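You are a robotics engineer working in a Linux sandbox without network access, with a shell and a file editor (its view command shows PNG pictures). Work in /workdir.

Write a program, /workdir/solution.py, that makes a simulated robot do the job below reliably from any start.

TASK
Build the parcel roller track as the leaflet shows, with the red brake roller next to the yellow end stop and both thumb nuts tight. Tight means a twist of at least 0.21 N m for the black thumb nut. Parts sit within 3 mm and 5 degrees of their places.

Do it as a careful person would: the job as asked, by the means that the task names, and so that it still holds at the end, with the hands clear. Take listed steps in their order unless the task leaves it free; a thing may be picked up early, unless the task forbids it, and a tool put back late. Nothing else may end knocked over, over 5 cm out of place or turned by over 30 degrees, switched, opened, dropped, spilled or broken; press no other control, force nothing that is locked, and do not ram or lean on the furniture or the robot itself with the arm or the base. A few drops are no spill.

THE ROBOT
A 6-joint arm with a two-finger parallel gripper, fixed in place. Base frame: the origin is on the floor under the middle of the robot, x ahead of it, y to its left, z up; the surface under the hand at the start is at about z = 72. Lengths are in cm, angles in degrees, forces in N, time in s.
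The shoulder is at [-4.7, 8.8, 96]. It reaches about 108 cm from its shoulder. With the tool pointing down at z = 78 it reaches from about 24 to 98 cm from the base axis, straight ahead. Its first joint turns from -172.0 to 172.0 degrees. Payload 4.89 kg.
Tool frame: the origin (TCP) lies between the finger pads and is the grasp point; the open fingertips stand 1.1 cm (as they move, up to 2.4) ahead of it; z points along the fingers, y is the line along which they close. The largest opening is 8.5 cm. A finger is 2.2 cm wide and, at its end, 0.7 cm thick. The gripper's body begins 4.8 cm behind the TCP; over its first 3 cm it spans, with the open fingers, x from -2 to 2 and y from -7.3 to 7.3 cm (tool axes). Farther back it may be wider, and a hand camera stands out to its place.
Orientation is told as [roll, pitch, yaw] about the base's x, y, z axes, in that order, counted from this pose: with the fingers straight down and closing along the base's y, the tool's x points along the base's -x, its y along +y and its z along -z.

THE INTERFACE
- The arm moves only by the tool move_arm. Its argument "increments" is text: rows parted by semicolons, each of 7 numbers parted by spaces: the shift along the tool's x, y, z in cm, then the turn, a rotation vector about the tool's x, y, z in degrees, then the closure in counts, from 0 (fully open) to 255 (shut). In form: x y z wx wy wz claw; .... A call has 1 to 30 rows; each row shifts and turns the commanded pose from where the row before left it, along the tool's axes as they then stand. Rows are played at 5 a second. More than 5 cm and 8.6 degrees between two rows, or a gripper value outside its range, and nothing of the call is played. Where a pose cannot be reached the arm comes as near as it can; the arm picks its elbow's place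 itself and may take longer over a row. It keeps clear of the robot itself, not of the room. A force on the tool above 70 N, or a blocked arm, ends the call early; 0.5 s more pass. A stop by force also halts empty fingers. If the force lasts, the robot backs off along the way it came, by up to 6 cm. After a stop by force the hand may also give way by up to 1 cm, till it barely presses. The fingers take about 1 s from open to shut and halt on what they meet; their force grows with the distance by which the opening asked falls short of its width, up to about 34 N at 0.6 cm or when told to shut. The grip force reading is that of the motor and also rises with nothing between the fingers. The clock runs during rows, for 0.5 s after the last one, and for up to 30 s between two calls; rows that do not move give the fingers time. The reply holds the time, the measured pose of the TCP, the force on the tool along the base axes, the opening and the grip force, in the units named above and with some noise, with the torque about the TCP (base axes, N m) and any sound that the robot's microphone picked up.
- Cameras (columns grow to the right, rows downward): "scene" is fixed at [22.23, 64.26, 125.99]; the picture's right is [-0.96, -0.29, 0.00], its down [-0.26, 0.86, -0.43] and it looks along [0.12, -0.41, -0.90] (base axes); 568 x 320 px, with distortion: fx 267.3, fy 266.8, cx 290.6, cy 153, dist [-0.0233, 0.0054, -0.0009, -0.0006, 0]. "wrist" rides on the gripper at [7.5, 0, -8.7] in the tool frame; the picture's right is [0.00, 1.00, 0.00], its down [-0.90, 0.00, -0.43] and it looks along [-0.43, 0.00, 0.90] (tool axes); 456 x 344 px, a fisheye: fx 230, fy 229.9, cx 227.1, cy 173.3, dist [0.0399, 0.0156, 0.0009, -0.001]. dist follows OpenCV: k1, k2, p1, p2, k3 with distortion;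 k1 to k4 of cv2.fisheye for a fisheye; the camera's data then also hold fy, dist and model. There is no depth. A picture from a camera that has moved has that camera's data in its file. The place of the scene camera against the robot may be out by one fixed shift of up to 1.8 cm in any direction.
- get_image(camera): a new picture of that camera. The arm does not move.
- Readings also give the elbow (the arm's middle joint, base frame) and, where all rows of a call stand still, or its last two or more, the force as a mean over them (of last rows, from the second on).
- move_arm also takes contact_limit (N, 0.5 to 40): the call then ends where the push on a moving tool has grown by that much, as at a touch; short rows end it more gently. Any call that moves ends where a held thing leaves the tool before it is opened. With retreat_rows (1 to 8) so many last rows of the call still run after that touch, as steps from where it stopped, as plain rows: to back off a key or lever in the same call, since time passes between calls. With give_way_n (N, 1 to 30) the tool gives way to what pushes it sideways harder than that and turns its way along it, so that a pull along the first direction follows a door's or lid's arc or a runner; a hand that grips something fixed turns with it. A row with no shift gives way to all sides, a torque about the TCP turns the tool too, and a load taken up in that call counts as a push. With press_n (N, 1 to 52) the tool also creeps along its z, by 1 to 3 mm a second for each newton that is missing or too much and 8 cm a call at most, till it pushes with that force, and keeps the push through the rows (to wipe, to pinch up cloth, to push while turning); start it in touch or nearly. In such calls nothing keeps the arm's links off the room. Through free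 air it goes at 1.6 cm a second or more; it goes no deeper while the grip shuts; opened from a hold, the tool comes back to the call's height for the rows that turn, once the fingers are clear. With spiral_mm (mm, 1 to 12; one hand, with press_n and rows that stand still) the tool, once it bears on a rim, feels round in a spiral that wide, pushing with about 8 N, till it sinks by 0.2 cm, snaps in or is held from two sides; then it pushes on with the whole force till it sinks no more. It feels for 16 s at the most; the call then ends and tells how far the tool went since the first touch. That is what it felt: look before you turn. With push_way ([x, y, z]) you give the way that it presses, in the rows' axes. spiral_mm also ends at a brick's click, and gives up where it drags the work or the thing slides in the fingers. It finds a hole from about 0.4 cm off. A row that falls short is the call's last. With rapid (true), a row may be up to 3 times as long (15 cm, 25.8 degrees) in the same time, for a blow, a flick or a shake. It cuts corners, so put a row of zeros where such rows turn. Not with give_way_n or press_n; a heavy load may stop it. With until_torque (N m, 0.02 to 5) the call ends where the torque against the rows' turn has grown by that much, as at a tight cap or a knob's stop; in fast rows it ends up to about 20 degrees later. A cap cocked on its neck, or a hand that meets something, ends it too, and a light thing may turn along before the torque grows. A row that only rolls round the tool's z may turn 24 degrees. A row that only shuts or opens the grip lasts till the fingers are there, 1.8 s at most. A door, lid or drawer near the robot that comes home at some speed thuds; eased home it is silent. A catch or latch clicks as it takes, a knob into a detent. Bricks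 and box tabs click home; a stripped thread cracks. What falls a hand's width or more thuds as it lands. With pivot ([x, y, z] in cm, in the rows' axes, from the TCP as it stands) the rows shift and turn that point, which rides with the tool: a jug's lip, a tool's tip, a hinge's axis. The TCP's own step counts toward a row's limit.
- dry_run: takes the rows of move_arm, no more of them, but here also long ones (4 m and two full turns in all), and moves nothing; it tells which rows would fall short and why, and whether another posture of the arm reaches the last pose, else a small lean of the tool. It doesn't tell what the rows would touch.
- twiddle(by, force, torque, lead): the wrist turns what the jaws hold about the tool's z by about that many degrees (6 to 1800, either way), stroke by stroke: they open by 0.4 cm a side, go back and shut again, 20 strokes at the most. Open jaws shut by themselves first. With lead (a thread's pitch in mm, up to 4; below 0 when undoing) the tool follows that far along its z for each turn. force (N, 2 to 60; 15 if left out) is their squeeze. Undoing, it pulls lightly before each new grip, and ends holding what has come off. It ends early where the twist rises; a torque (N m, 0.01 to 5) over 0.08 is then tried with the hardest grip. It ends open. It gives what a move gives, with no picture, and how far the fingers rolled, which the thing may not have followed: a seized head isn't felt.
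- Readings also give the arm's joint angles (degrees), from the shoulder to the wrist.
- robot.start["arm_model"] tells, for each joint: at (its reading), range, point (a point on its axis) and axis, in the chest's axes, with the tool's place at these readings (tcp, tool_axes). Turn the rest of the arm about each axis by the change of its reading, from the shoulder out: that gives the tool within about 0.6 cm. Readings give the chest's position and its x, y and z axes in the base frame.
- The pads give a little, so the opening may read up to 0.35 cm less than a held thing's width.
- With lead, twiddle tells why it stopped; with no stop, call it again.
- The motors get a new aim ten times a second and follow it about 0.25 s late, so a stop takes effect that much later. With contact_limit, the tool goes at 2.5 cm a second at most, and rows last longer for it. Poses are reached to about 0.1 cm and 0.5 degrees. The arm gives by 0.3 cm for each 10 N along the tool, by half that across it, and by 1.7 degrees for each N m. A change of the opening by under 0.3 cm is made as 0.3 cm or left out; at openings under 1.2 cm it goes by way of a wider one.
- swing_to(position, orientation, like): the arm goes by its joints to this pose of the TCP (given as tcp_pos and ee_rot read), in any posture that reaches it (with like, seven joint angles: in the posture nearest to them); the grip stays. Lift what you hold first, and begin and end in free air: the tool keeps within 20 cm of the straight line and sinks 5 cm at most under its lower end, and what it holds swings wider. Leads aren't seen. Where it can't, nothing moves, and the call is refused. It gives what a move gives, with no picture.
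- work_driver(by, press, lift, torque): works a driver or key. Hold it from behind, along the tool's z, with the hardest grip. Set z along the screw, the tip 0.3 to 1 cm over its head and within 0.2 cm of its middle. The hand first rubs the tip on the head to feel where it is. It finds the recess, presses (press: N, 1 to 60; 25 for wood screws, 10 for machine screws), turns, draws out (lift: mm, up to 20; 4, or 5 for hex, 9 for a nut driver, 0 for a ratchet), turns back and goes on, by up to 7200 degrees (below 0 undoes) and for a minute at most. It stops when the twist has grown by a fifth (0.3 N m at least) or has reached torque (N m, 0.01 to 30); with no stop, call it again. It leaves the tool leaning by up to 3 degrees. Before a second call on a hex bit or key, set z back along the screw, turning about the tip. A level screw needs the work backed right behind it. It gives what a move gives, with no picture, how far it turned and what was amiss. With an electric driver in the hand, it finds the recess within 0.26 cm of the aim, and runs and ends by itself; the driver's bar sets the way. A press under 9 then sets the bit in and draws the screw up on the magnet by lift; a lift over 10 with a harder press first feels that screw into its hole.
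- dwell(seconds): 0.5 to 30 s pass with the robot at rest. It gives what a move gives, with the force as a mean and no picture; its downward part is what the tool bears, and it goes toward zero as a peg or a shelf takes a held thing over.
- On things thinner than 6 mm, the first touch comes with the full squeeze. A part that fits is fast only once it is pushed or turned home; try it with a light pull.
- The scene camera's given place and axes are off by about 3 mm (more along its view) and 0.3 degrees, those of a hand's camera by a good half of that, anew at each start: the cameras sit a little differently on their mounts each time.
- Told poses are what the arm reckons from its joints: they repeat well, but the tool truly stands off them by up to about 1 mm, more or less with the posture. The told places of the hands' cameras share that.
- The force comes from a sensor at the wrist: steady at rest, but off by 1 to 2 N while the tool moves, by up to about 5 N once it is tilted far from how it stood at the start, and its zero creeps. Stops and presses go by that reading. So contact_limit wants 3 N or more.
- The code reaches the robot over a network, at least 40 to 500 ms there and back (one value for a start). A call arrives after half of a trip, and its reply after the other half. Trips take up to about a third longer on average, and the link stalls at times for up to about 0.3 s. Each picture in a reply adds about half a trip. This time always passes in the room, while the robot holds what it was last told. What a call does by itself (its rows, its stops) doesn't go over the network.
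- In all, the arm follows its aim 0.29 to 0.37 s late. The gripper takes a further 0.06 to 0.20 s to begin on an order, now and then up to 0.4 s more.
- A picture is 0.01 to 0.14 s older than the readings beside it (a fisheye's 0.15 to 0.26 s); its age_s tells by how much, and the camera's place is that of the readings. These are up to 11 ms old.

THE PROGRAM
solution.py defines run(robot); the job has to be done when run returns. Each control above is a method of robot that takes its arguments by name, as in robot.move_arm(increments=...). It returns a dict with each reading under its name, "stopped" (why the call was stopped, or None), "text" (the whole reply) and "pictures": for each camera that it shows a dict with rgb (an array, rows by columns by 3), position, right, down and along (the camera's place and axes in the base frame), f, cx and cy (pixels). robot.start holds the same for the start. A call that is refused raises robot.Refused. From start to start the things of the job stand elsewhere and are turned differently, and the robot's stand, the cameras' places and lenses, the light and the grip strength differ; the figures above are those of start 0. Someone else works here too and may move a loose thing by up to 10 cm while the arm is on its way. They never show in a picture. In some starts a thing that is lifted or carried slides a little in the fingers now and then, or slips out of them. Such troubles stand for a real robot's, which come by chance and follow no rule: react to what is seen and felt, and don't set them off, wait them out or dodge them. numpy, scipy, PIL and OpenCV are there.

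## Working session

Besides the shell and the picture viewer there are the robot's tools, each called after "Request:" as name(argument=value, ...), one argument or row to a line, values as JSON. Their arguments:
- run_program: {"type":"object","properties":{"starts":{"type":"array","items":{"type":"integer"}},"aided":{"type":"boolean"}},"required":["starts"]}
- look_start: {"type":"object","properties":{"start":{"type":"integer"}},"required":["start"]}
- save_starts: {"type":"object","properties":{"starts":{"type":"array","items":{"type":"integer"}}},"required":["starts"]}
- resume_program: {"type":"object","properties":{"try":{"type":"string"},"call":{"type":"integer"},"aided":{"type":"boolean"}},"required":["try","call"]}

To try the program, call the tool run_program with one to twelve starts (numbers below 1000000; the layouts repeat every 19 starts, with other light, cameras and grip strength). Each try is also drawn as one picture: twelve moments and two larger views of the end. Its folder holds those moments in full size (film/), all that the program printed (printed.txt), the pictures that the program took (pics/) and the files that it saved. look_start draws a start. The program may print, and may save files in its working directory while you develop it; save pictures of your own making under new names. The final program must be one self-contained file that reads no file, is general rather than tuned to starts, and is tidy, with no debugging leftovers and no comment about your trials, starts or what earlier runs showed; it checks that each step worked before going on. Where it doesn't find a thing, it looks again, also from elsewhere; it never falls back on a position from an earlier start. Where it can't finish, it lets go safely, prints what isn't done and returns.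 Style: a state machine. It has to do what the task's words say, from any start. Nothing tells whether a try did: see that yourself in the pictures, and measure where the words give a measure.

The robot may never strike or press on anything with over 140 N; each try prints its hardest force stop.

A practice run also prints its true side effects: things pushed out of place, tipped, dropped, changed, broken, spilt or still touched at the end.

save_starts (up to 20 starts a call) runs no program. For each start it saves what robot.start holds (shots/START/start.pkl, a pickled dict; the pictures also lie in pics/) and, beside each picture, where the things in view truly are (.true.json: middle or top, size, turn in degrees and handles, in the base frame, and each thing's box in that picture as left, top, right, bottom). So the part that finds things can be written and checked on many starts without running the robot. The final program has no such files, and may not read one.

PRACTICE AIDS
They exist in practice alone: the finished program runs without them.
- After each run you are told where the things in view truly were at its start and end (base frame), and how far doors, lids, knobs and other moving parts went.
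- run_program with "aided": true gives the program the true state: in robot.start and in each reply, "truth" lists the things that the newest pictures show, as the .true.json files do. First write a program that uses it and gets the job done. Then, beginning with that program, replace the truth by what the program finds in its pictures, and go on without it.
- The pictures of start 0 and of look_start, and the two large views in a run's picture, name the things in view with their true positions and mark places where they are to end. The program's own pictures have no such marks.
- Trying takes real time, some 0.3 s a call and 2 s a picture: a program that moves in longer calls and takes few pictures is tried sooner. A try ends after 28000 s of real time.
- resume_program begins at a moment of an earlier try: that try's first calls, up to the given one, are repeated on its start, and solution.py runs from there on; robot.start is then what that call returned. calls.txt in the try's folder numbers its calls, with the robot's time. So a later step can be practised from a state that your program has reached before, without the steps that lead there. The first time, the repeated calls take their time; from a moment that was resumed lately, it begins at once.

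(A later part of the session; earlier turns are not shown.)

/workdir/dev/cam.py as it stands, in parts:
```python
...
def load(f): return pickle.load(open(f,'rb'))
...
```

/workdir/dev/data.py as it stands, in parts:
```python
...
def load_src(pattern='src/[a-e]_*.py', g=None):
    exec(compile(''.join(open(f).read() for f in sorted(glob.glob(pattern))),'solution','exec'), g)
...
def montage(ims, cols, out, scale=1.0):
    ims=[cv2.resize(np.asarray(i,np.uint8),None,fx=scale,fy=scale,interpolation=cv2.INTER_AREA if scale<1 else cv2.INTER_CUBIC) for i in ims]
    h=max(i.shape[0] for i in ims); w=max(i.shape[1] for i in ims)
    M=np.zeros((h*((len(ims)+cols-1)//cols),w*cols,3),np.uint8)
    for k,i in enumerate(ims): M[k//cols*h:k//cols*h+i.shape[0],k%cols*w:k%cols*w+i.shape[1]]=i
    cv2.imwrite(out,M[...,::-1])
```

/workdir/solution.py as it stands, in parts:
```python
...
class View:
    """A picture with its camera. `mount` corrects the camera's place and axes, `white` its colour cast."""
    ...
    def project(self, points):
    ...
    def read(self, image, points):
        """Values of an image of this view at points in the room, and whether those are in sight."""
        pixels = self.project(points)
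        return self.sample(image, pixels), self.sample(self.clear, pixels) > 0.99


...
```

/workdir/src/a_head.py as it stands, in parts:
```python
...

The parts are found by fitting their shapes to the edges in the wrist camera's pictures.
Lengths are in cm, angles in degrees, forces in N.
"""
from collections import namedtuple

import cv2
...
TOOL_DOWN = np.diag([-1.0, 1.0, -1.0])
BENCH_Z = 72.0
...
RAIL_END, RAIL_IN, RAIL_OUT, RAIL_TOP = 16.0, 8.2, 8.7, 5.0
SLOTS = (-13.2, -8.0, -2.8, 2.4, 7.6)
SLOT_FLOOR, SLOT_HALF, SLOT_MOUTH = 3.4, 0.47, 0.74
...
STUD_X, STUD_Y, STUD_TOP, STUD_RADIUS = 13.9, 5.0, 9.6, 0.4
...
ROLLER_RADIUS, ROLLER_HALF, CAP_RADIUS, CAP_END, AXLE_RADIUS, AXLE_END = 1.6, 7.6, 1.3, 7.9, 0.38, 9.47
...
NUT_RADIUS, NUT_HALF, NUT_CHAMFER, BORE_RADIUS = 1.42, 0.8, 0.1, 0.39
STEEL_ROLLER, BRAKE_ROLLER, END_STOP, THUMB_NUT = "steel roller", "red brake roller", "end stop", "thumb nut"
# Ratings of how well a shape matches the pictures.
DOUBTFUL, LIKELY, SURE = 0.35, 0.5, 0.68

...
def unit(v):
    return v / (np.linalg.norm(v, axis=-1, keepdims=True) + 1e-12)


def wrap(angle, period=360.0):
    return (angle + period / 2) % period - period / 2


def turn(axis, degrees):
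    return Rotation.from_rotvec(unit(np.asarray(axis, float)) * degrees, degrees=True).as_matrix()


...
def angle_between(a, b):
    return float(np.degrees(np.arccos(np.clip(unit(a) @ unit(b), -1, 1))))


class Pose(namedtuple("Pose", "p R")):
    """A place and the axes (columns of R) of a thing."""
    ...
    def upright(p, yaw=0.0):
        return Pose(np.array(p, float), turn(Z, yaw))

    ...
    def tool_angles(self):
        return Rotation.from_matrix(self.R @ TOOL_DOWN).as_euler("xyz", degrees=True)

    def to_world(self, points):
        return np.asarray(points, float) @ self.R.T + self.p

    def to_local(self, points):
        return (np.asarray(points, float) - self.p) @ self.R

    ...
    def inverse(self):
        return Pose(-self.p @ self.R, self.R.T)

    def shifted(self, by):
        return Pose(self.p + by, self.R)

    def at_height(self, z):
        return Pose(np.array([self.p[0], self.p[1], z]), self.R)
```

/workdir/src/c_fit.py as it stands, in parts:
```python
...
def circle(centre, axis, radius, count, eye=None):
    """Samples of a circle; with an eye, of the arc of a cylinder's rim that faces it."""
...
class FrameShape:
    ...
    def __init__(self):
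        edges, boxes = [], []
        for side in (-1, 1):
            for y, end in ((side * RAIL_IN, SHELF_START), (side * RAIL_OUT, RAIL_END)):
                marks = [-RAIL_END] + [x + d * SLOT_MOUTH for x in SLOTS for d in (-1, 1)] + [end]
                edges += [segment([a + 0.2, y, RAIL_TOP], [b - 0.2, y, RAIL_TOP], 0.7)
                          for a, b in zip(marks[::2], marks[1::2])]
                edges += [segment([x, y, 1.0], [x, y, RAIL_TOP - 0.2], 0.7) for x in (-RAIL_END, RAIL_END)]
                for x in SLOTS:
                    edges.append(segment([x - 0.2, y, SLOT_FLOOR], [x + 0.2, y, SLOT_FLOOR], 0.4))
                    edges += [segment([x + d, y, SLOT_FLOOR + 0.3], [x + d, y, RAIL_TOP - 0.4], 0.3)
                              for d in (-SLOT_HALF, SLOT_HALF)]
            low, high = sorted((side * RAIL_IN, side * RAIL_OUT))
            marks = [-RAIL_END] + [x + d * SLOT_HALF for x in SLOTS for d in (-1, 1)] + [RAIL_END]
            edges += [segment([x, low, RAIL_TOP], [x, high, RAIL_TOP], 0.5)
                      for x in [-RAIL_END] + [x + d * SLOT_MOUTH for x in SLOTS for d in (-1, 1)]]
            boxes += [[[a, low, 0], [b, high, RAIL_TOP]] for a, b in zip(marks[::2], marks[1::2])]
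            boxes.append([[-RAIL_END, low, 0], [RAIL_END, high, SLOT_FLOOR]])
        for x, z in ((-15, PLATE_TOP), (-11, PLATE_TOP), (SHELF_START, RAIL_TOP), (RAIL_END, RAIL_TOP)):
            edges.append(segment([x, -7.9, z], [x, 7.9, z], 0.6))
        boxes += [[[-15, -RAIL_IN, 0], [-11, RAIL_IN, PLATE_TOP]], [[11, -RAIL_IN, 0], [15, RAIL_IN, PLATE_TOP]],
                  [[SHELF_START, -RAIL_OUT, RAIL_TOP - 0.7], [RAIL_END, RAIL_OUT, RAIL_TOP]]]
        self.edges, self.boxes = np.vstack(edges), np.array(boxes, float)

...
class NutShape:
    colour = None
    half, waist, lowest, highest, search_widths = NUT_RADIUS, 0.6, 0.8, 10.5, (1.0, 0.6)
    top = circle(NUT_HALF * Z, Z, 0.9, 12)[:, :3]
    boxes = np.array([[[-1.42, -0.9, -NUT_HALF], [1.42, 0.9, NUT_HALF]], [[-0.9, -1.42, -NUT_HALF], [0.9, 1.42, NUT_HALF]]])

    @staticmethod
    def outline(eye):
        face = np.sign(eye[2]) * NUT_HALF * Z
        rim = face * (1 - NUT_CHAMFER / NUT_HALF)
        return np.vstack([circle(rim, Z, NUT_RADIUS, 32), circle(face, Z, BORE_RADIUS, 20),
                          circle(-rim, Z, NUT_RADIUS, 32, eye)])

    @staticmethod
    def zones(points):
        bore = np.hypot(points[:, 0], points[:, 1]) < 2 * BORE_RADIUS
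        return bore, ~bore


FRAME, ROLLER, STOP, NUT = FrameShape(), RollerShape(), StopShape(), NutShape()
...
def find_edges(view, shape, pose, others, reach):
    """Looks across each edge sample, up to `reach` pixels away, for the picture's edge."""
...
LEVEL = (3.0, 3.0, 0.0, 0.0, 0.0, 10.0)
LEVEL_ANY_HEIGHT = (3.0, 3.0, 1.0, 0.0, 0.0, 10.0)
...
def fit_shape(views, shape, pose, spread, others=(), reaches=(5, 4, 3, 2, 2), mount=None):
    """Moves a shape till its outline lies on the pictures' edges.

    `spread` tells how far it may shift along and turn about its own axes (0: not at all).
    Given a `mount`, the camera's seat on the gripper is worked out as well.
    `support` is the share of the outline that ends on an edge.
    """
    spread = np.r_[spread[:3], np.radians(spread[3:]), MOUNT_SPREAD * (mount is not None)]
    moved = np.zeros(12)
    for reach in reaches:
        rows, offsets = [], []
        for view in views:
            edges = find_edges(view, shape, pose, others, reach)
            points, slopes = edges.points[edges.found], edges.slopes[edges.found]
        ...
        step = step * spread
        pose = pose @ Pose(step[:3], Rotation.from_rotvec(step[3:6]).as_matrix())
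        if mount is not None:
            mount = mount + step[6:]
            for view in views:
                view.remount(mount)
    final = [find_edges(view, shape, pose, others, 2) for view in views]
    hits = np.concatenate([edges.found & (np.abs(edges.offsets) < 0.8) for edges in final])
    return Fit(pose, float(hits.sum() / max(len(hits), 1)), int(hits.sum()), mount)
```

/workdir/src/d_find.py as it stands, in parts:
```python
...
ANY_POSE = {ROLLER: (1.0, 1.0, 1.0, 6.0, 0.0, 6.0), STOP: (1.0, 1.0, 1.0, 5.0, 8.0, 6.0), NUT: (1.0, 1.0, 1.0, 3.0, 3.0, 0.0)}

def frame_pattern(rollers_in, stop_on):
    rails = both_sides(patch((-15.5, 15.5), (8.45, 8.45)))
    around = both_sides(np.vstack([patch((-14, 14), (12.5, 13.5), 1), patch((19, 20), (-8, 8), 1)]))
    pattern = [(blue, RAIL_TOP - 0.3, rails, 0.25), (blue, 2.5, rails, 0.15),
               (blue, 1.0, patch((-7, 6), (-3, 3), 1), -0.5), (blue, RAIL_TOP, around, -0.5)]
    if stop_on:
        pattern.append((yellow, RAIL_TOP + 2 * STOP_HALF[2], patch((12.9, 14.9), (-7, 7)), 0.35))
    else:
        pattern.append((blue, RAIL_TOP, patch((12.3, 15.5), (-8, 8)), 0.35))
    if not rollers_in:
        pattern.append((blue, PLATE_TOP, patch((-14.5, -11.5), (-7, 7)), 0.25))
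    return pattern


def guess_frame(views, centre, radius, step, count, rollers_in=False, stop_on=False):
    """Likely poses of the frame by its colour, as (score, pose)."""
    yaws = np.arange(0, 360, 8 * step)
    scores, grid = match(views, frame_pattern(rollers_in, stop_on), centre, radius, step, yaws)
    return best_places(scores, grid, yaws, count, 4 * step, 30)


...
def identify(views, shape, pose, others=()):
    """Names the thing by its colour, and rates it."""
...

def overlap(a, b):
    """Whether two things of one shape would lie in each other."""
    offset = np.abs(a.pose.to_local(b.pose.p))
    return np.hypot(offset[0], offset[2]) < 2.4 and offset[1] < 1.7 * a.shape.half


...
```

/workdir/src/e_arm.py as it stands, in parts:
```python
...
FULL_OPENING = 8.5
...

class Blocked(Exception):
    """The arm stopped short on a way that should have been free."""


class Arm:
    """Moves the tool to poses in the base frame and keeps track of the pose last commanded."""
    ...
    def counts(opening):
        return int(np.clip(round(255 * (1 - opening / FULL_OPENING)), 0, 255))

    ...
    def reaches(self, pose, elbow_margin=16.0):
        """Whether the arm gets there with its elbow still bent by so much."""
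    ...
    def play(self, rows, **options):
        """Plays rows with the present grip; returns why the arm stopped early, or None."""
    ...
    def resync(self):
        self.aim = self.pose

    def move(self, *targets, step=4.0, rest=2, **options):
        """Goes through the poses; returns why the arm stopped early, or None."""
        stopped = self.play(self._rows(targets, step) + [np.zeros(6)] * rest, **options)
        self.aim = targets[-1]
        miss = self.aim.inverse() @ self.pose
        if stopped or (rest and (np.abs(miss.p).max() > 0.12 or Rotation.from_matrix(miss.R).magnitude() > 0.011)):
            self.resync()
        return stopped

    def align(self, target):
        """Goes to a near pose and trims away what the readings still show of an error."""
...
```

```bash
cd /workdir && python3 - <<'E'
p='src/a_head.py'; s=open(p).read()
s=s.replace("from collections import namedtuple\n","from collections import Counter, namedtuple\nfrom enum import Enum\nfrom itertools import product\n")
s=s.replace("""    def at_height(self, z):
        return Pose(np.array([self.p[0], self.p[1], z]), self.R)
""","""    def at_height(self, z):
        return Pose(np.array([self.p[0], self.p[1], z]), self.R)

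    def backed(self, by):
        return self.shifted(-by * self.R[:, 2])

    def angle_to(self, other):
        return float(np.degrees(Rotation.from_matrix(self.R.T @ other.R).magnitude()))
""")
s=s.replace("DOUBTFUL, LIKELY, SURE = 0.35, 0.5, 0.68","DOUBTFUL, LIKELY, SURE = 0.35, 0.5, 0.65")
open(p,'w').write(s)

p='src/c_fit.py'; s=open(p).read()
s=s.replace("""            boxes.append([[-RAIL_END, low, 0], [RAIL_END, high, SLOT_FLOOR]])
""","""            boxes.append([[-RAIL_END, low, 0], [RAIL_END, high, SLOT_FLOOR]])
            boxes.append([[STUD_X - STUD_RADIUS, side * STUD_Y - STUD_RADIUS, RAIL_TOP],
                          [STUD_X + STUD_RADIUS, side * STUD_Y + STUD_RADIUS, STUD_TOP]])
""")
s=s.replace("    half, waist, lowest, highest, search_widths = NUT_RADIUS, 0.6, 0.8, 10.5, (1.0, 0.6)","    half, lowest, highest, search_widths = NUT_RADIUS, 0.8, 10.5, (1.0, 0.6)")
s=s.replace("`support` is the share of the outline that ends on an edge.","Of the `count` outline samples in sight, the share `support` ends on an edge.")
s=s.replace("float(hits.sum() / max(len(hits), 1)), int(hits.sum()), mount)","float(hits.sum() / max(len(hits), 1)), len(hits), mount)")
s+='''

def best_fit(views, shape, poses, spread, others=(), reaches=(5, 4, 3, 2, 2)):
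    return max((fit_shape(views, shape, pose, spread, others, reaches) for pose in poses),
               key=lambda fit: fit.support * fit.count / (fit.count + 10))
'''
open(p,'w').write(s)

p='src/d_find.py'; s=open(p).read()
a=s.index("def overlap(a, b):")
s=s[:a]+'''def overlap(shape, a, b):
    """Whether two things of one shape would lie in each other at these poses."""
    offset = np.abs(a.to_local(b.p))
    return np.hypot(offset[0], offset[2]) < 1.7 * shape.boxes[0, 1, 0] and offset[1] < 1.7 * shape.half


def settle(views, shape, pose, eye, width, heights):
    """Finds a thing's pose from a guess that lies on the right line of sight from `eye`."""
    pose = (place_whole if shape is NUT else place_ends)(views, shape, pose, eye, width, heights)
    return fit_shape(views, shape, pose, ANY_POSE[shape], reaches=(3, 2, 2)).pose


def find_things(views, shape, centre, radius, known=()):
    """The things of a shape round a point of the bench, apart from the known ones (shape, pose)."""
    guesses = {ROLLER: roller_guesses, STOP: stop_guesses, NUT: nut_guesses}[shape]
    heights = centre[2] + np.arange(shape.lowest, shape.highest, 0.35)
    things = []
    for view in views:
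        for pose in guesses(view, centre, radius):
            if any(t.rating > SURE and np.linalg.norm(view.project(t.pose.p) - view.project(pose.p)) < 10 for t in things):
                continue
            for width in shape.search_widths:
                pose = settle(views, shape, pose, view.eye, width, heights)
                things.append(identify(views, shape, pose))
                if not 0.6 * DOUBTFUL < things[-1].rating < SURE:
                    break
    kept, taken = [], [pose for other, pose in known if other is shape]
    for thing in sorted(things, key=lambda t: -t.rating):
        if thing.rating > DOUBTFUL and not any(overlap(shape, pose, thing.pose) for pose in taken):
            kept.append(thing)
            taken.append(thing.pose)
    return kept
'''
open(p,'w').write(s)

p='src/e_arm.py'; s=open(p).read()
s=s.replace('''class Blocked(Exception):
    """The arm stopped short on a way that should have been free."""


''','')
s=s.replace('''        miss = self.aim.inverse() @ self.pose
        if stopped or (rest and (np.abs(miss.p).max() > 0.12 or Rotation.from_matrix(miss.R).magnitude() > 0.011)):
''','''        if stopped or (rest and (np.abs(self.aim.to_local(self.pose.p)).max() > 0.12 or self.aim.angle_to(self.pose) > 0.63)):
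''')
s+='''
    def feel_in(self):
        """Feels round for the hole under the held part and presses it in lightly."""
        stopped = self.play([np.zeros(6)] * 10, press_n=8, spiral_mm=3)
        self.resync()
        return stopped

    def twiddle(self, **options):
        self.reading = self.robot.twiddle(**options)
        self.claw = self.counts(self.opening)
        self.resync()
        return self.reading["stopped"]
'''
open(p,'w').write(s)
E
cat > src/e_grasp.py <<'E'
# ---------------------------------------------------------------- grasps

# width: as the gripper reads it; holds: how far behind the part's middle the TCP may be;
# carry: the height of its middle on the way; let_go: how far over its seat it may be let go;
# slack: how far from its seat (x, y, z of the frame) it may be seen and count as seated.
Handling = namedtuple("Handling", "width holds carry let_go slack")
HANDLING = {ROLLER: Handling(3.12, (0.8, 1.4, 1.85), 8.4, 1.0, (0.3, 0.25, 0.4)),
            STOP: Handling(3.0, (1.3, 1.9), 12.2, 0.5, (0.6, 0.6, 0.4)),
            NUT: Handling(2.84, (1.75,), 11.6, 1.1, (0.8, 0.8, 1.3))}
Grasp = namedtuple("Grasp", "pose opening")

FINGERTIP = 2.3
# A finger seen from its side: along the tool's z, and outward from its pad.
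FINGER_PROFILE = [(FINGERTIP, 0.0), (FINGERTIP, 0.4), (FINGERTIP, 0.75), (1.5, 0.85), (0.7, 0.95), (-0.2, 1.1), (-1.0, 1.2),
                  (-1.1, 2.2), (-1.1, 3.2), (-2.0, 3.6), (-3.0, 4.0), (-4.0, 4.5), (-4.8, 5.0)]
CAMERA_POINTS = list(product((6.0, 7.5, 9.5), (-2.5, 0.0, 2.5), (-8.2,)))
PART_IN_HAND = (turn(Z, 90) @ TOOL_DOWN).T


class FeltShape:
    """Whatever stopped the fingertips, in the tool's axes of that moment."""
    boxes = np.array([[[-1.1, 1.9, FINGERTIP], [1.1, 3.1, FINGERTIP + 3]], [[-1.1, -3.1, FINGERTIP], [1.1, -1.9, FINGERTIP + 3]]])


def hand_points(opening):
    return np.array([(x, side * (opening / 2 + outward), z) for x in (-1.1, -0.4, 0.4, 1.1) for side in (-1, 1)
                     for z, outward in FINGER_PROFILE] + CAMERA_POINTS)


def clearance(points, obstacles):
    """The least distance of the points from the obstacles (shape, pose); below 0 inside one."""
    least = np.inf
    for shape, pose in obstacles:
        local = pose.to_local(points)[:, None]
        beyond = np.maximum(shape.boxes[:, 0] - local, local - shape.boxes[:, 1])
        least = min(least, (np.linalg.norm(np.maximum(beyond, 0), axis=-1) + np.minimum(beyond.max(-1), 0)).min())
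    return least


def rated_grasps(thing, bearing, obstacles, bench_z):
    """Grasps of a thing, the best first: those that keep the hand clear, then the plainest."""
    shape, holds = thing.shape, HANDLING[thing.shape].holds
    if shape is NUT:
        yaws, shifts = [(bearing + 10 + by, abs(by) / 120) for by in (0, -25, 25, -50, 50, -75, 75)], (0,)
    else:
        yaws, shifts = [(bearing + wrap(thing.pose.yaw + 90 - bearing, 180), 0.0)], (0, -1.3, 1.3, -2.6, 2.6, -4, 4)
    rolls = (0, -10, 10, -20, 20, -30, 30) if shape is ROLLER else (0,)
    hands = {opening: hand_points(opening) for opening in (4.6, 3.9)}
    rated = []
    for (yaw, yaw_cost), lean, roll in product(yaws, (0, 8, 14, 20, 26), rolls):
        R = thing.pose.R @ turn(Z, yaw - thing.pose.yaw) @ TOOL_DOWN @ turn(X, roll) @ turn(Y, -lean)
        for shift, hold, opening in product(shifts, holds, hands):
            pose = Pose(thing.pose.p + shift * thing.pose.R[:, 1], R).backed(hold + 0.02 * lean)
            points = pose.to_world(hands[opening])
            room = min(clearance(points, obstacles), points[:, 2].min() - bench_z + 0.15)
            cost = (yaw_cost + lean / 20 + abs(roll) / 30 + abs(shift) / 4 + hold - holds[0] + 0.5 * (4.6 - opening)
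                    + 8 * max(0.25 - room, 0))
            rated.append((cost, Grasp(pose, opening)))
            if cost == 0:
                yield rated.pop()[1]
    for _, grasp in sorted(rated, key=lambda item: item[0]):
        yield grasp


def squeezed(tool, part):
    """A part's pose in the hand once the pads have centred it and set it straight."""
    local = tool.inverse() @ part
    up = local.R[:, 2]
    return Pose(local.p * [1, 0, 1], turn(Y, np.degrees(np.arctan2(-up[0], -up[2]))) @ PART_IN_HAND)


E
cat > src/f_task.py <<'E'
# ---------------------------------------------------------------- the job

Seat = namedtuple("Seat", "name shape place")
SEATS = ([Seat(STEEL_ROLLER, ROLLER, (x, 0.0, 3.8)) for x in reversed(SLOTS[:4])]
         + [Seat(BRAKE_ROLLER, ROLLER, (SLOTS[4], 0.0, 3.8)), Seat(END_STOP, STOP, (STUD_X, 0.0, 6.4))]
         + [Seat(THUMB_NUT, NUT, (STUD_X, y, 8.6)) for y in (-STUD_Y, STUD_Y)])

# Heights of the TCP over the bench.
TRAVEL_HEIGHT, SURVEY_HEIGHT, OVERVIEW_HEIGHT = 15.0, 20.0, 29.0
# Places to look for parts from, in the frame's axes; a look takes in SURVEY_RADIUS round its place.
LOOKOUTS = list(product((-48, -32, -14, 6, 26, 40), (0, -16, 12)))
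SURVEY_RADIUS = 20.0
# Views of the frame from all sides: the TCP's place in the frame's axes, the hand's turn and its lean.
CALIBRATION_VIEWS = (((0, 0, 21), 0, 0), ((0, 0, 14), 0, -22), ((0, 0, 15), -90, 0), ((0, 0, 15), -180, 0), ((-6, 0, 14), -90, 20))
FRAME_SUPPORT, PART_SUPPORT = 0.55, 0.4
RELEASE_OPENING = 4.1
THREAD_PITCH_MM, TIGHT_TORQUE, NUT_TRAVEL = 1.25, 0.35, 0.7
MAX_TRIES, MAX_STEPS = 10, 300

State = Enum("State", "FIND_FRAME CALIBRATE CHOOSE FIND_PART PICK CARRY INSERT CHECK TIGHTEN PUT_BACK INSPECT DONE GIVE_UP")


class Slipped(Exception):
    """The part has left the fingers."""


class Blocked(Exception):
    """The arm stopped short on a way that should have been free."""


class Builder:
    """The state machine: each state is the method of its name and returns the next state."""

    def __init__(self, robot):
        self.robot, self.arm = robot, Arm(robot)
        self.mount = self.white = self.frame = None
        self.filled, self.tight, self.doubted, self.tries = set(), set(), set(), Counter()
        self.seat = None
        self.part, self.views = None, []
        self.held, self.misses = None, 0
        self.last_seen, self.neighbours, self.felt, self.ruled_out = {}, [], [], []

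    def step(self, state):
        try:
            return getattr(self, state.name.lower())()
        except Slipped:
            self.held = None
            self.last_seen[self.seat.shape] = self.arm.pose.p
            return State.CHOOSE
        except (Blocked, self.robot.Refused):
            self.arm.resync()
            self.arm.move(self.arm.aim.shifted(2 * Z), step=1, contact_limit=20)
            if self.mount is None:
                return State.FIND_FRAME
            return State.PUT_BACK if self.held else State.CHOOSE

    # ---- what is known

    @property
    def bench_z(self):
        return self.frame.p[2] if self.frame else BENCH_Z

    def seat_pose(self, seat):
        return self.frame @ Pose.upright(seat.place)

    def seated(self, without=None):
        return [(seat.shape, self.seat_pose(seat)) for seat in SEATS if seat in self.filled and seat != without]

    def in_hand(self):
        return [(self.part.shape, self.arm.pose @ self.held)] if self.held else []

    def seat_of(self, thing):
        """The seat for things of its name that this one sits in, if any."""
        offsets = {seat: np.abs(self.frame.to_local(thing.pose.p) - seat.place) for seat in SEATS if seat.name == thing.name}
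        return next((seat for seat in offsets if (offsets[seat] < HANDLING[seat.shape].slack).all()), None)

    def unfinished(self):
        return [seat for seat in SEATS if seat not in (self.tight if seat.shape is NUT else self.filled)]

    # ---- moving

    def facing(self, point, yaw):
        """The yaw, or its opposite, that has the camera on the robot's side of the hand."""
        bearing = self.arm.bearing(point)
        return bearing + wrap(yaw - bearing, 180)

    def within_reach(self, *poses):
        """The poses, moved together towards the middle of the arm's reach until it gets to them all."""
        for _ in range(30):
            if all(map(self.arm.reaches, poses)):
                break
            middle = np.mean([pose.p for pose in poses], axis=0) * [1, 1, 0]
            poses = [pose.shifted(2 * unit(middle) * np.sign(60 - np.linalg.norm(middle))) for pose in poses]
        return poses

    def keep_hold(self, stopped):
        if self.held and ("left the tool" in (stopped or "") or self.arm.opening < HANDLING[self.part.shape].width - 0.6):
            raise Slipped
        return stopped

    def go(self, *targets, **options):
        if self.keep_hold(self.arm.move(*targets, **options)):
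            raise Blocked

    def lower(self, target, step, force):
        """Goes to the target or to the first touch; returns whether it touched."""
        return bool(self.keep_hold(self.arm.move(target, step=step, contact_limit=force)))

    def travel(self, target, opening=None):
        """Up, across and gently down to a pose in free air, ready for a picture."""
        start, safe = self.arm.aim, self.bench_z + TRAVEL_HEIGHT
        near = np.linalg.norm((target.p - start.p)[:2]) < 1 and start.angle_to(target) < 6
        if not near and start.p[2] < max(safe, target.p[2]) - 0.3:
            self.go(start.at_height(safe) if start.p[2] < safe else start, step=3, rest=0)
        if opening:
            self.arm.claw = self.arm.counts(opening)
        if target.p[2] >= safe or (near and target.p[2] >= start.p[2]):
            return self.go(target, step=3.5, rest=3)
        if not near:
            self.go(target.at_height(safe), step=3.5, rest=0)
        self.go(target, step=1, rest=3, contact_limit=12)

    def let_go(self):
        self.held = None
        self.arm.grip(RELEASE_OPENING)
        self.go(self.arm.aim.shifted(6 * Z), step=2, rest=3)

    def tool_for(self, part_pose):
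        """Where the tool is when the held part lies level there, lengthwise like that pose."""
        yaw = self.facing(part_pose.p, part_pose.yaw + 90) - 90
        return Pose.upright(part_pose.p, yaw) @ self.held.inverse()

    def bring_over(self, goal):
        """Lifts the held part and takes it, low and along the frame's middle line, to above the goal."""
        shape, part = self.part.shape, self.arm.aim @ self.held
        height = HANDLING[shape].carry
        start, end = self.frame.to_local(part.p), self.frame.to_local(goal.p)
        if shape is ROLLER and max(start[0], end[0]) > SLOTS[-1] + 0.5 or shape is ROLLER and start[0] > 0:
            height = STUD_TOP + 2 * ROLLER_RADIUS
        z = self.bench_z + max(height, end[2] + 2.5)
        if part.p[2] < z - 0.3:
            self.go(self.arm.aim.shifted(min(2.5, z - part.p[2]) * Z), step=1, rest=0, contact_limit=20)
        way = [Pose.upright(part.p, part.yaw).at_height(z) @ self.held.inverse()]
        if shape is not NUT and abs(start[0] - end[0]) > 3:
            corner = [start[0], end[1], 0] if abs(end[1]) < abs(start[1]) else [end[0], start[1], 0]
            way.append(self.tool_for(Pose(self.frame.to_world(corner), self.frame.R).at_height(z)))
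        self.go(*filter(self.arm.reaches, way), self.tool_for(goal.at_height(z)), step=3, rest=3)

    # ---- looking

    def look(self):
        return View(self.robot.get_image(camera="wrist")["pictures"]["wrist"], self.arm.opening, self.mount, self.white)

    def survey(self, centre):
        """Two views of a place on the bench, from side by side."""
        above = Pose.tool(centre, self.facing(centre, self.frame.yaw + 90)).at_height(self.bench_z + SURVEY_HEIGHT)
        views = []
        poses = self.within_reach(*[above @ Pose.upright([-4, side * 6.5, 0]) for side in (-1, 1)])
        for pose in sorted(poses, key=lambda pose: np.linalg.norm(pose.p - self.arm.aim.p)):
            self.travel(pose, FULL_OPENING)
            views.append(self.look())
        return views

    def track_frame(self, views):
        """Trims the frame's pose; returns False if it is no longer there."""
        fit = fit_shape(views, FRAME, self.frame, LEVEL, self.seated() + self.in_hand())
        if fit.count < 60:
            return True
        if fit.support > FRAME_SUPPORT:
            self.frame = fit.pose
        return fit.support > FRAME_SUPPORT

    def measure_hold(self, view):
        """Sees how the part lies in the fingers, in which it may have slid."""
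        shape, tool = self.part.shape, self.arm.pose
        if shape is NUT:
            moves, spread = product([0], (0, 0.5, -0.4), [0]), (0.05, 0.08 + 0.1 * self.misses, 0.4, 0.5, 0.5, 0.0)
        else:
            moves, spread = product((0, -0.3, 0.3), (0, 0.5, -0.4, 1.0), (0, -5, 5)), (0.05, 0.4, 0.4, 1.5, 0.0, 0.3)
        starts = [tool @ Pose(self.held.p + [x, 0, z], turn(Y, pitch) @ self.held.R) for x, z, pitch in moves]
        fit = best_fit([view], shape, starts, spread)
        if fit.support > PART_SUPPORT:
            self.held = squeezed(tool, fit.pose)

    def seen_in(self, views, seat):
        """The part in a seat, or None if the views don't show it sitting there."""
        pose, others = self.seat_pose(seat), self.seated(without=seat)
        if seat.shape is NUT:
            moves, spread = np.outer((0, 0.5, 1), NUT_TRAVEL * Z), (0.05, 0.05, 0.3, 0.0, 0.0, 0.0)
        else:
            moves, spread = np.outer((0, -0.25, 0.25), pose.R[:, 1]), (0.1, 0.2, 0.1, 0.5, 0.0, 0.5)
        fit = best_fit(views, seat.shape, map(pose.shifted, moves), spread, others, reaches=(3, 2, 2))
        thing = identify(views, seat.shape, fit.pose, others)
        return thing if thing.rating > DOUBTFUL and self.seat_of(thing) == seat else None

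    def frame_guesses(self):
        """Where the frame may be: where it last was, then by its colour from one viewpoint after another."""
        if self.frame:
            yield self.frame
        for bearing in (None, 60, 25, -10):
            if bearing is not None:
                self.travel(Pose.tool(turn(Z, bearing) @ [55, 0, BENCH_Z + OVERVIEW_HEIGHT], bearing))
            views = [View(self.robot.get_image(camera="scene")["pictures"]["scene"]), self.look()]
            for _, pose in guess_frame(views, self.bench_z * Z, 105, 1.0, 2, self.filled):
                yield pose

    def lookouts(self):
        """Where to look for the part: where its like was last seen, then in widening circles from there."""
        supply = self.frame.to_world([-32 if self.seat.shape is ROLLER else 26, 0, 0])
        x, y, _ = self.frame.to_local(self.last_seen.get(self.seat.shape, supply))
        others = sorted(LOOKOUTS, key=lambda place: np.hypot(place[0] - x, 2 * (place[1] - y)))
        first = (x, np.clip(y, -25, 12))
        return [self.frame.to_world([*place, 0]) for place in [first] + [p for p in others if np.hypot(*np.subtract(p, first)) > 5]]

    def plan_grasp(self, thing):
        """The best grasp that the arm can reach and lift from, or None."""
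        obstacles = [(FRAME, self.frame)] + self.seated() + self.felt
        obstacles += [(other.shape, other.pose) for other in self.neighbours
                      if not (other.shape is thing.shape and overlap(thing.shape, other.pose, thing.pose))]
        obstacles = [(shape, pose) for shape, pose in obstacles if shape is FRAME or np.linalg.norm(pose.p - thing.pose.p) < 20]
        for grasp in rated_grasps(thing, self.arm.bearing(thing.pose.p), obstacles, self.bench_z):
            if self.arm.reaches(grasp.pose) and self.arm.reaches(grasp.pose.at_height(self.bench_z + TRAVEL_HEIGHT)):
                return grasp
        return None

    def look_closely(self, thing, views):
        """Looks at a thing from just over its grasp, and makes it the part to fetch if it is really there."""
        grasp = self.plan_grasp(thing)
        if grasp is None:
            return False
        self.travel(grasp.pose.backed(5), grasp.opening)
        view = self.look()
        self.views = views + [view]
        pose = settle(self.views, thing.shape, thing.pose, views[0].eye, 0.6, thing.pose.p[2] + np.arange(-1.2, 1.3, 0.2))
        self.part = identify([view], thing.shape, pose, self.seated() + [(FRAME, self.frame)])
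        return self.part.name == thing.name and self.part.rating > DOUBTFUL

    # ---- the states

    def find_frame(self):
        for guess in self.frame_guesses():
            height = SURVEY_HEIGHT if guess is self.frame else OVERVIEW_HEIGHT
            self.travel(*self.within_reach(Pose.tool(guess.p + height * Z, self.facing(guess.p, guess.yaw + 90))))
            views, fits = [self.look()], []
            for _, pose in guess_frame(views, guess.p, 12, 0.5, 4, self.filled):
                others = [(seat.shape, pose @ Pose.upright(seat.place)) for seat in self.filled] + self.in_hand()
                fits.append(fit_shape(views, FRAME, pose, LEVEL, others, reaches=(8, 6, 5, 4, 3, 2, 2)))
            fit = max(fits, key=lambda fit: fit.support * (fit.count > 60))
            if fit.support > FRAME_SUPPORT and fit.count > 60:
                self.frame = fit.pose
                return State.CALIBRATE if self.mount is None else State.CARRY if self.held else State.CHOOSE
        return State.GIVE_UP

    def calibrate(self):
        """Works out the frame's exact pose, and with it how the camera sits on the hand."""
        yaw, views = self.facing(self.frame.p, self.frame.yaw + 90), []
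        for place, turned, lean in CALIBRATION_VIEWS:
            self.travel(*self.within_reach(Pose.tool(self.frame.to_world(place), yaw + turned, lean)))
            views.append(self.look())
        fit = fit_shape(views, FRAME, self.frame, LEVEL_ANY_HEIGHT, reaches=(6, 5, 4, 3, 2, 2, 1.5), mount=np.zeros(6))
        if fit.support < FRAME_SUPPORT or min(fit_shape([view], FRAME, fit.pose, LEVEL, reaches=()).support for view in views) < 0.4:
            return State.FIND_FRAME
        self.frame, self.mount, self.white = fit.pose, fit.mount, np.median([view.white for view in views], axis=0)
        return State.CHOOSE

    def choose(self):
        if not self.unfinished():
            return State.INSPECT
        self.seat = self.unfinished()[0]
        self.tries[self.seat] += 1
        if self.tries[self.seat] > MAX_TRIES:
            return State.GIVE_UP
        return State.TIGHTEN if self.seat in self.filled else State.FIND_PART

    def find_part(self):
        shape = self.seat.shape
        for centre in self.lookouts():
            views = self.survey(centre)
            if not self.track_frame(views):
                return State.FIND_FRAME
            self.neighbours = [thing for kind in ((STOP, NUT) if shape is STOP else (shape,))
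                               for thing in find_things(views, kind, centre, SURVEY_RADIUS, self.seated())]
            wanted = [thing for thing in self.neighbours if thing.name == self.seat.name
                      and not any(np.linalg.norm(thing.pose.p - place) < 1 for place in self.ruled_out)]
            for thing in sorted(wanted, key=self.priority)[:3]:
                if self.look_closely(thing, views):
                    if not self.seat_of(self.part):
                        return State.PICK
                    self.filled.add(self.seat_of(self.part))
                    self.last_seen.pop(shape, None)
                    return State.CHOOSE
                self.ruled_out.append(thing.pose.p)
                if thing.rating > LIKELY:
                    self.last_seen[shape] = thing.pose.p
                    return State.CHOOSE
        self.ruled_out = []
        self.tries[self.seat] += MAX_TRIES // 3
        return State.CHOOSE

    def priority(self, thing):
        """Clearly seen things come first; of those, what lies on top of others or nearest to the frame."""
        place = self.frame.to_local(thing.pose.p)
        return max(LIKELY - thing.rating, 0), np.hypot(place[0], place[1]) - 15 * max(place[2] - 3.3, 0)

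    def pick(self):
        shape, grasp = self.part.shape, self.plan_grasp(self.part)
        self.last_seen[shape] = self.part.pose.p
        if grasp is None:
            return State.CHOOSE
        self.travel(grasp.pose.backed(4), grasp.opening)
        if self.lower(grasp.pose, step=0.8, force=6):
            self.felt.append((FeltShape, self.arm.pose))
            self.go(self.arm.aim.backed(0.3))
        self.arm.play([np.zeros(6)])
        if self.arm.pose.to_local(self.part.pose.p)[2] < FINGERTIP - 0.2 and self.close_on_part():
            self.felt, self.ruled_out, self.misses = [], [], 0
            rest = [other.pose.p for other in self.neighbours if other.rating > LIKELY
                    and not overlap(other.shape, other.pose, self.part.pose)]
            self.last_seen = {other.shape: np.mean(rest, axis=0) for other in self.neighbours if rest}
            return State.CARRY
        self.arm.grip(grasp.opening)
        self.go(self.arm.aim.backed(4), step=2)
        return State.CHOOSE

    def close_on_part(self):
        """Shuts the fingers if the part still lies between them; returns whether they hold it."""
        shape, view = self.part.shape, self.look()
        pose = fit_shape(self.views + [view], shape, self.part.pose, ANY_POSE[shape], reaches=(3, 2, 2)).pose
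        if fit_shape([view], shape, pose, np.full(6, 0.05), [(FRAME, self.frame)], reaches=(2,)).support < PART_SUPPORT:
            return False
        self.arm.grip(0)
        if abs(self.arm.opening - HANDLING[shape].width) < 0.35:
            self.held = squeezed(self.arm.pose, pose)
        return bool(self.held)

    def carry(self):
        self.bring_over(self.seat_pose(self.seat))
        return State.INSERT

    def insert(self):
        view = self.look()
        self.measure_hold(view)
        if not self.track_frame([view]):
            return State.FIND_FRAME
        home, hover = self.tool_for(self.seat_pose(self.seat)), self.arm.aim.p[2]
        if self.keep_hold(self.arm.align(home.at_height(hover))):
            raise Blocked
        self.lower(self.arm.aim.at_height(home.p[2] - 0.6), step=0.3, force=5)
        if self.caught() and self.seat.shape is not ROLLER:
            self.keep_hold(self.arm.feel_in())
        if self.caught():
            self.measure_hold(self.look())
        if self.caught():
            self.misses += 1
            self.go(self.arm.aim.at_height(hover), step=1, rest=3)
            return State.CARRY if self.misses < 3 else State.PUT_BACK
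        self.let_go()
        return State.CHECK

    def caught(self):
        """Whether the held part has stopped too high over its seat to be let go."""
        gap = (self.arm.pose @ self.held).p[2] - self.seat_pose(self.seat).p[2]
        return gap > HANDLING[self.seat.shape].let_go

    def check(self):
        views = [self.look()]
        if self.seen_in(views, self.seat):
            self.filled.add(self.seat)
        else:
            self.last_seen[self.seat.shape] = self.seat_pose(self.seat).p
        return State.CHOOSE

    def tighten(self):
        nut = self.see_nut()
        if nut is None:
            return State.CHOOSE
        grip = self.arm.aim.at_height(nut.pose.p[2] + 1.9).shifted((self.seat_pose(self.seat).p - self.arm.aim.p) * [1, 1, 0])
        self.arm.align(grip.at_height(self.arm.aim.p[2]))
        if self.lower(self.arm.aim.at_height(grip.p[2]), step=0.8, force=6):
            raise Blocked
        for _ in range(5):
            stopped = self.arm.twiddle(by=1800, force=15, torque=TIGHT_TORQUE, lead=THREAD_PITCH_MM)
            if stopped:
                break
        self.let_go()
        nut = self.see_nut()
        if nut and "torque" in (stopped or "") and nut.pose.p[2] - self.seat_pose(self.seat).p[2] < NUT_TRAVEL / 2:
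            self.tight.add(self.seat)
        return State.CHOOSE

    def see_nut(self):
        """Looks at the nut from straight over its stud; if it isn't there, it has to be looked for."""
        stud = self.seat_pose(self.seat).p
        self.travel(Pose.tool(stud + 6.5 * Z, self.facing(stud, self.frame.yaw + 90)), 4.6)
        views = [self.look()]
        nut = self.seen_in(views, self.seat) if self.track_frame(views) else None
        if nut is None:
            self.filled.discard(self.seat)
            self.last_seen[NUT] = stud
        return nut

    def put_back(self):
        """Sets the held part down where it was taken from."""
        self.misses += 1
        if self.misses < 6:
            self.bring_over(self.part.pose)
        self.lower(self.arm.aim.shifted((self.bench_z - (self.arm.aim @ self.held).p[2]) * Z), step=0.4, force=5)
        self.last_seen[self.part.shape] = self.arm.pose.p
        self.let_go()
        return State.CHOOSE

    def inspect(self):
        """Looks the whole track over; a part that it doesn't show in its seat gets a second, closer look."""
        views = self.survey(self.frame.p)
        if not self.track_frame(views):
            return State.FIND_FRAME
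        missing = [seat for seat in SEATS if seat not in self.doubted and not self.seen_in(views, seat)]
        for seat in missing[:1]:
            self.doubted.add(seat)
            self.filled.discard(seat)
            self.tight.discard(seat)
            self.last_seen[seat.shape] = self.seat_pose(seat).p
        return State.CHOOSE if missing else State.DONE

    def give_up(self):
        for _ in range(6):
            if self.held:
                self.step(State.PUT_BACK)
        self.arm.move(self.arm.aim.at_height(max(self.arm.aim.p[2], self.bench_z + SURVEY_HEIGHT)), step=2)
        left = Counter(f"{seat.name} to {'tighten' if seat in self.filled else 'fit'}" for seat in self.unfinished())
        print("Not done:", ", ".join(f"{count} x {task}" for task, count in left.items()) or "the last inspection")


def run(robot):
    builder, state = Builder(robot), State.FIND_FRAME
    for _ in range(MAX_STEPS):
        state = builder.step(state)
        if state is State.DONE:
            print("Done: the track is built and both thumb nuts are tight.")
            return
        if state is State.GIVE_UP:
            break
    builder.give_up()
E
python3 - <<'E'
p='/workdir/src/d_find.py'; s=open(p).read()
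s=s.replace("def frame_pattern(rollers_in, stop_on):","def frame_pattern(shapes_on):")
s=s.replace("    if stop_on:","    if STOP in shapes_on:").replace("    if not rollers_in:","    if ROLLER not in shapes_on:")
s=s.replace("def guess_frame(views, centre, radius, step, count, rollers_in=False, stop_on=False):\n    \"\"\"Likely poses of the frame by its colour, as (score, pose).\"\"\"","def guess_frame(views, centre, radius, step, count, filled=()):\n    \"\"\"Likely poses of the frame, with these seats filled, by its colour, as (score, pose).\"\"\"")
s=s.replace("frame_pattern(rollers_in, stop_on)","frame_pattern([seat.shape for seat in filled])")
open(p,'w').write(s+"\n\n")
E
cat > dev/wrap.py <<'E'


# ---- development wrapper (not part of the final program)
import pickle as _pickle
_run = run
TAG = ['']; _truth = {}
_log = open('log.txt', 'w'); _print = print
def print(*a, **k):
    _print(*a, file=_log, flush=True)
    if str(a[0]).startswith(('EVENT', 'Not done', 'Done')): _print(' '.join(map(str, a))[:110])
class _Spy:
    def __init__(s, robot):
        s.r = robot; s.start = robot.start; s.Refused = robot.Refused; s.n = 0; s.last = robot.start; s.k = 0
    def __getattr__(s, name):
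        f = getattr(s.r, name)
        def call(**k):
            try: r = f(**k)
            except s.Refused as e:
                print('EVENT refused', e); raise
            s.n += 1
            if name == 'get_image':
                d = dict(r['pictures'][k['camera']]); d['truth'] = r.get('truth'); d['reading'] = {a: b for a, b in s.last.items() if a not in ('pictures', 'truth', 'arm_model')}; d['tag'] = TAG[0]; d['camera'] = k['camera']
                _truth['t'] = r.get('truth') or []
                b = _truth.get('b'); d['mount'], d['white'], d['frame'] = b.mount, b.white, b.frame and tuple(b.frame)
                _pickle.dump(d, open('v%03d.pkl' % s.n, 'wb')); print('   [%d] pic %s' % (s.n, TAG[0]))
            elif name != 'dry_run':
                s.last = r
                known = ('t:','tcp_pos','ee_rot','contact_force','ft_torque','width','gripper_force','joint','elbow','chest','mean force')
                extra = [l[:160] for l in r['text'].split('\n') if not l.startswith(known)]
                print('   [%d] %s t=%s %s %s F%s T%s w%s' % (s.n, name[:4], r['t'], r['tcp_pos'], r['ee_rot'], r.get('mean force', r['contact_force']), r['ft_torque'], r['width']), {a: b for a, b in k.items() if a != 'increments'} or '', extra or '')
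            return r
        return call
def _err(name, p):
    ts = [t for t in _truth.get('t', []) if t['name'].endswith(name.split()[-1])]
    if not ts: return ''
    t = min(ts, key=lambda t: np.linalg.norm(t['centre'] - p)); return 'err%s' % (p - t['centre']).round(1)
def _show(t):
    b = _truth['b']
    return t and '%s %.2f %s y%.0f t%.0f %s' % (t.name[:5], t.rating, b.frame.to_local(t.pose.p).round(2), wrap(t.pose.yaw - b.frame.yaw, 180), angle_between(t.pose.R[:, 2], Z), _err(t.name, t.pose.p))
def _after(owner, name, report):
    f = owner[name] if isinstance(owner, dict) else getattr(owner, name)
    def g(*a, **k):
        r = f(*a, **k); report(r, *a, **k); return r
    owner.__setitem__(name, g) if isinstance(owner, dict) else setattr(owner, name, g)
_last = {}
_after(globals(), 'fit_shape', lambda r, *a, **k: _last.update(fit=r))
_after(globals(), 'best_fit', lambda r, *a, **k: _last.update(best=r))
_after(globals(), 'identify', lambda r, *a, **k: _last.update(thing=r))
_after(globals(), 'find_things', lambda r, *a, **k: print('  FOUND', *['\n      ' + _show(t) for t in r]))
_after(Builder, 'track_frame', lambda r, b, v: print('  track' if r else 'EVENT frame lost', '%.2f %d' % _last['fit'][1:3], b.frame.p.round(2), round(b.frame.yaw, 2)))
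_after(Builder, 'measure_hold', lambda r, b, v: print('  hold %.2f' % _last['best'].support, b.part.name[:5], b.held.p.round(2), 'pitch %.1f' % angle_between(b.held.R[:, 2], -Z), _err(b.part.name, (b.arm.pose @ b.held).p)))
_after(Builder, 'seen_in', lambda r, b, v, s: print('  seen' if r else 'EVENT unseen', _show(_last['thing'])))
_after(Builder, 'look_closely', lambda r, b, t, v: print('  close' if r else 'EVENT unconfirmed', _show(b.part)))
_after(Builder, 'close_on_part', lambda r, b: print('  grip' if r else 'EVENT no grip', '%.2f' % _last['fit'].support, b.arm.opening))
_after(Builder, 'caught', lambda r, b: print('  gap %.2f' % ((b.arm.pose @ b.held).p[2] - b.seat_pose(b.seat).p[2])))
_after(Builder, 'plan_grasp', lambda r, b, t: print('  grasp', r and (r.pose.to_local(t.pose.p).round(2), r.pose.tool_angles().round(0), r.opening)))
_after(Builder, 'calibrate', lambda r, b: print('CAL', b.frame.p.round(2), round(b.frame.yaw, 2), b.mount is not None and (b.mount[:3].round(2), np.degrees(b.mount[3:]).round(2))))
_step = Builder.step
_USUAL = set('FIND_FRAME>CALIBRATE CALIBRATE>CHOOSE CHOOSE>FIND_PART FIND_PART>PICK PICK>CARRY CARRY>INSERT INSERT>CHECK CHECK>CHOOSE CHOOSE>TIGHTEN TIGHTEN>CHOOSE CHOOSE>INSPECT INSPECT>DONE'.split())
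def _logged(b, state):
    _truth['b'] = b; TAG[0] = state.name + ' ' + (b.seat.name if b.seat else ''); print('STATE', TAG[0], b.seat and b.seat.place)
    r = _step(b, state)
    if state.name + '>' + r.name not in _USUAL: print('EVENT', state.name + '>' + r.name, b.seat and b.seat.name, (b.arm.reading.get('stopped') or '')[:40])
    return r
Builder.step = _logged
def run(robot):
    _run(_Spy(robot))
E
cat > build.sh <<'E'
#!/bin/sh
cd /workdir
if [ "$1" = final ]; then cat src/[a-f]_*.py > solution.py; else cat src/[a-f]_*.py dev/wrap.py $2 > solution.py; fi
python3 -m py_compile solution.py && wc -l solution.py
E
chmod +x build.sh && ./build.sh
```

```text
1409 solution.py
```

Request:
run_program(
  starts=[0],
  aided=true,
)

```text
start 0: the program ran to its end; ended at 53 s after 29 calls; force stops 0; side effects: none; picture: runs/011_start0/film.png
truly, at the start (base frame, cm): roller track frame middle [43.8, 52.8, 76.8], turned -2.0 degrees; steel track roller middle [-2.5, 49.7, 74.8], turned 0.0 degrees; steel track roller middle [8.7, 49.8, 74.8], turned 0.0 degrees; steel track roller middle [14.3, 49.8, 74.8], turned 0.0 degrees; steel track roller middle [19.9, 49.8, 74.8], turned 0.0 degrees; red brake roller middle [3.1, 49.7, 74.8], turned 0.0 degrees; yellow end stop middle [66.7, 50.4, 73.8], turned -1.0 degrees; black thumb nut middle [73.6, 46.3, 73.2], turned -91.0 degrees; black thumb nut middle [73.8, 54.3, 73.2], turned -91.0 degrees; roller cradle middle [8.7, 49.8, 73.8], turned 0.0 degrees
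truly, at the end (base frame, cm): roller track frame middle [43.8, 52.8, 76.8], turned -2.0 degrees; steel track roller middle [-2.5, 49.7, 74.8], turned 0.0 degrees; steel track roller middle [8.7, 49.8, 74.8], turned 0.0 degrees; steel track roller middle [14.3, 49.8, 74.8], turned 0.0 degrees; steel track roller middle [19.9, 49.8, 74.8], turned 0.0 degrees; red brake roller middle [3.1, 49.7, 74.8], turned 0.0 degrees; yellow end stop middle [66.7, 50.4, 73.8], turned -1.0 degrees; black thumb nut middle [73.6, 46.3, 73.2], turned -91.0 degrees; black thumb nut middle [73.8, 54.3, 73.2], turned -91.0 degrees; roller track leaflet middle [55.4, 81.5, 85.3], turned -12.0 degrees; end stop tray middle [70.2, 50.4, 72.4], turned -1.0 degrees
EVENT FIND_FRAME>GIVE_UP None 
Not done: 4 x steel roller to fit, 1 x red brake roller to fit, 1 x end stop to fit, 2 x thumb nut to fit
```

```bash
cd /workdir && export OMP_NUM_THREADS=1 && cut -c1-150 runs/011_start0/log.txt | head -14; cat > tmp/g1.py <<'E'
import sys; sys.path.insert(0,'dev'); from data import *
load_src(g=globals())
d=pickle.load(open('runs/011_start0/v004.pkl','rb'))
v=View(d,d['reading']['width']); print(d['reading']['tcp_pos'],d['reading']['ee_rot'])
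for s,p in guess_frame([v],np.array([44,52,72.]),12,.5,4):
    f=fit_shape([v],FRAME,p,LEVEL,reaches=(8,6,5,4,3,2,2)); print(round(s,2),p.p,p.yaw,f.pose.p.round(2),round(f.pose.yaw,1),f.support,f.count)
im=cv2.resize(d['rgb'],None,fx=2,fy=2,interpolation=cv2.INTER_CUBIC)
f=fit_shape([v],FRAME,Pose.upright([43.8,52.8,72],-2),LEVEL); print(f)
e=find_edges(v,FRAME,f.pose,(),2)
for p,ok in zip(v.project(e.points),e.found&(abs(e.offsets)<.8)): cv2.circle(im,tuple(np.round(p*2+.5).astype(int)),1,(0,255,0) if ok else (255,0,0),-1)
montage([im],1,'tmp/m.png')
E
python3 tmp/g1.py
```

```text
STATE FIND_FRAME  None
   [1] pic FIND_FRAME 
   [2] pic FIND_FRAME 
   [3] move t=3.0 [25.77, 45.16, 99.77] [0.0, 0.0, 0.1] F[0.04, 0.03, -0.02] T[-0.01, 0.02, 0.01] w8.53  
   [4] move t=6.8 [43.97, 52.03, 100.96] [0.0, 0.2, 89.8] F[0.05, -0.24, 0.23] T[0.04, -0.03, 0.0] w8.53  
   [5] pic FIND_FRAME 
   [6] move t=10.1 [44.0, 55.98, 100.91] [0.2, -0.1, 74.1] F[0.09, 0.07, 0.32] T[0.02, 0.03, -0.02] w8.53  
   [7] pic FIND_FRAME 
   [8] move t=13.9 [27.44, 47.67, 100.95] [-0.1, -0.1, 60.3] F[-0.08, -0.23, 0.15] T[-0.03, 0.04, -0.01] w8.53  
   [9] pic FIND_FRAME 
   [10] pic FIND_FRAME 
   [11] move t=18.4 [43.98, 51.96, 100.96] [-0.2, 0.0, 90.0] F[0.12, -0.08, 0.4] T[0.02, -0.03, 0.0] w8.53  
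   [12] pic FIND_FRAME 
   [13] move t=21.3 [46.93, 51.98, 100.96] [-0.2, 0.0, 86.2] F[-0.09, -0.06, 0.11] T[-0.05, -0.04, 0.0] w8.53  Traceback (most recent call last):
  File "/workdir/tmp/g1.py", line 3, in <module>
    d=pickle.load(open('runs/011_start0/v004.pkl','rb'))
                  ~~~~^^^^^^^^^^^^^^^^^^^^^^^^^^^^^^^^^
FileNotFoundError: [Errno 2] No such file or directory: 'runs/011_start0/v004.pkl'
```

View /workdir/tmp/m.png

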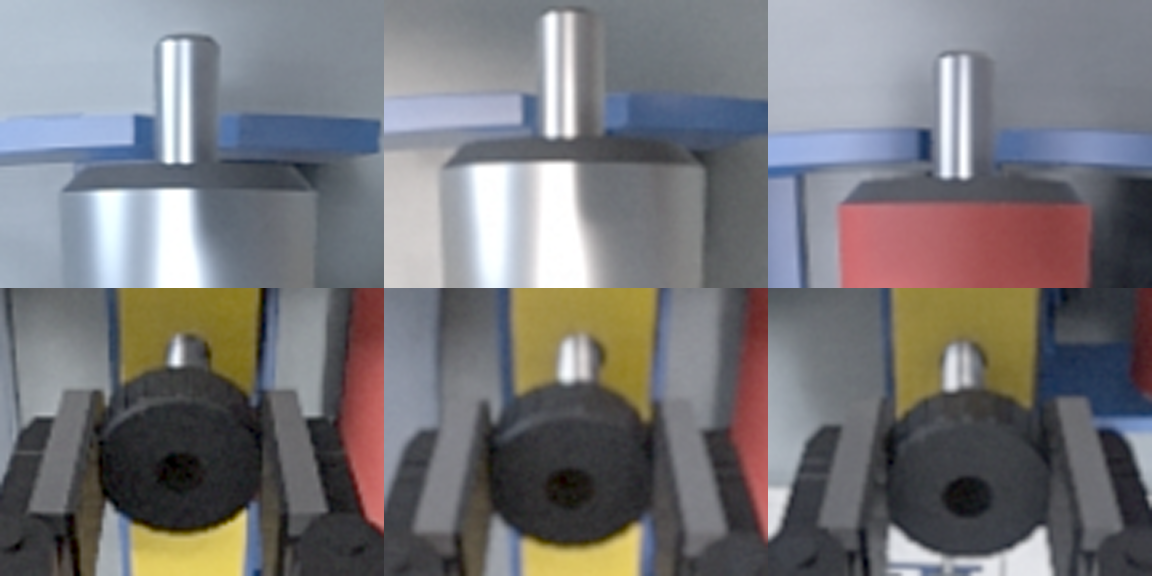

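```bash
cd /workdir && export OMP_NUM_THREADS=1 && sed -i 's/v004/v005/' tmp/g1.py && python3 tmp/g1.py
```

```text
[43.97, 52.03, 100.96] [0.0, 0.2, 89.8]
0.73 [46.5 52.  72. ] 175.99999999982398 [46.63 52.49 72.  ] 177.5 0.27296587926509186 381
0.72 [44. 52. 72.] 0.0 [43.74 52.55 72.  ] -3.0 0.5013192612137203 379
0.62 [46.5 54.  72. ] -176.00000000018403 [46.25 52.83 72.  ] 178.9 0.18229166666666666 384
0.59 [44. 54. 72.] -8.000000000352024 [43.73 52.55 72.  ] -3.0 0.5092348284960422 379
Fit(pose=Pose(p=array([43.73641158, 52.54981271, 72.        ]), R=array([[ 0.99864686,  0.05200435,  0.        ],
       [-0.05200435,  0.99864686,  0.        ],
       [ 0.        ,  0.        ,  1.        ]])), support=0.5065963060686016, count=379, mount=None)
```

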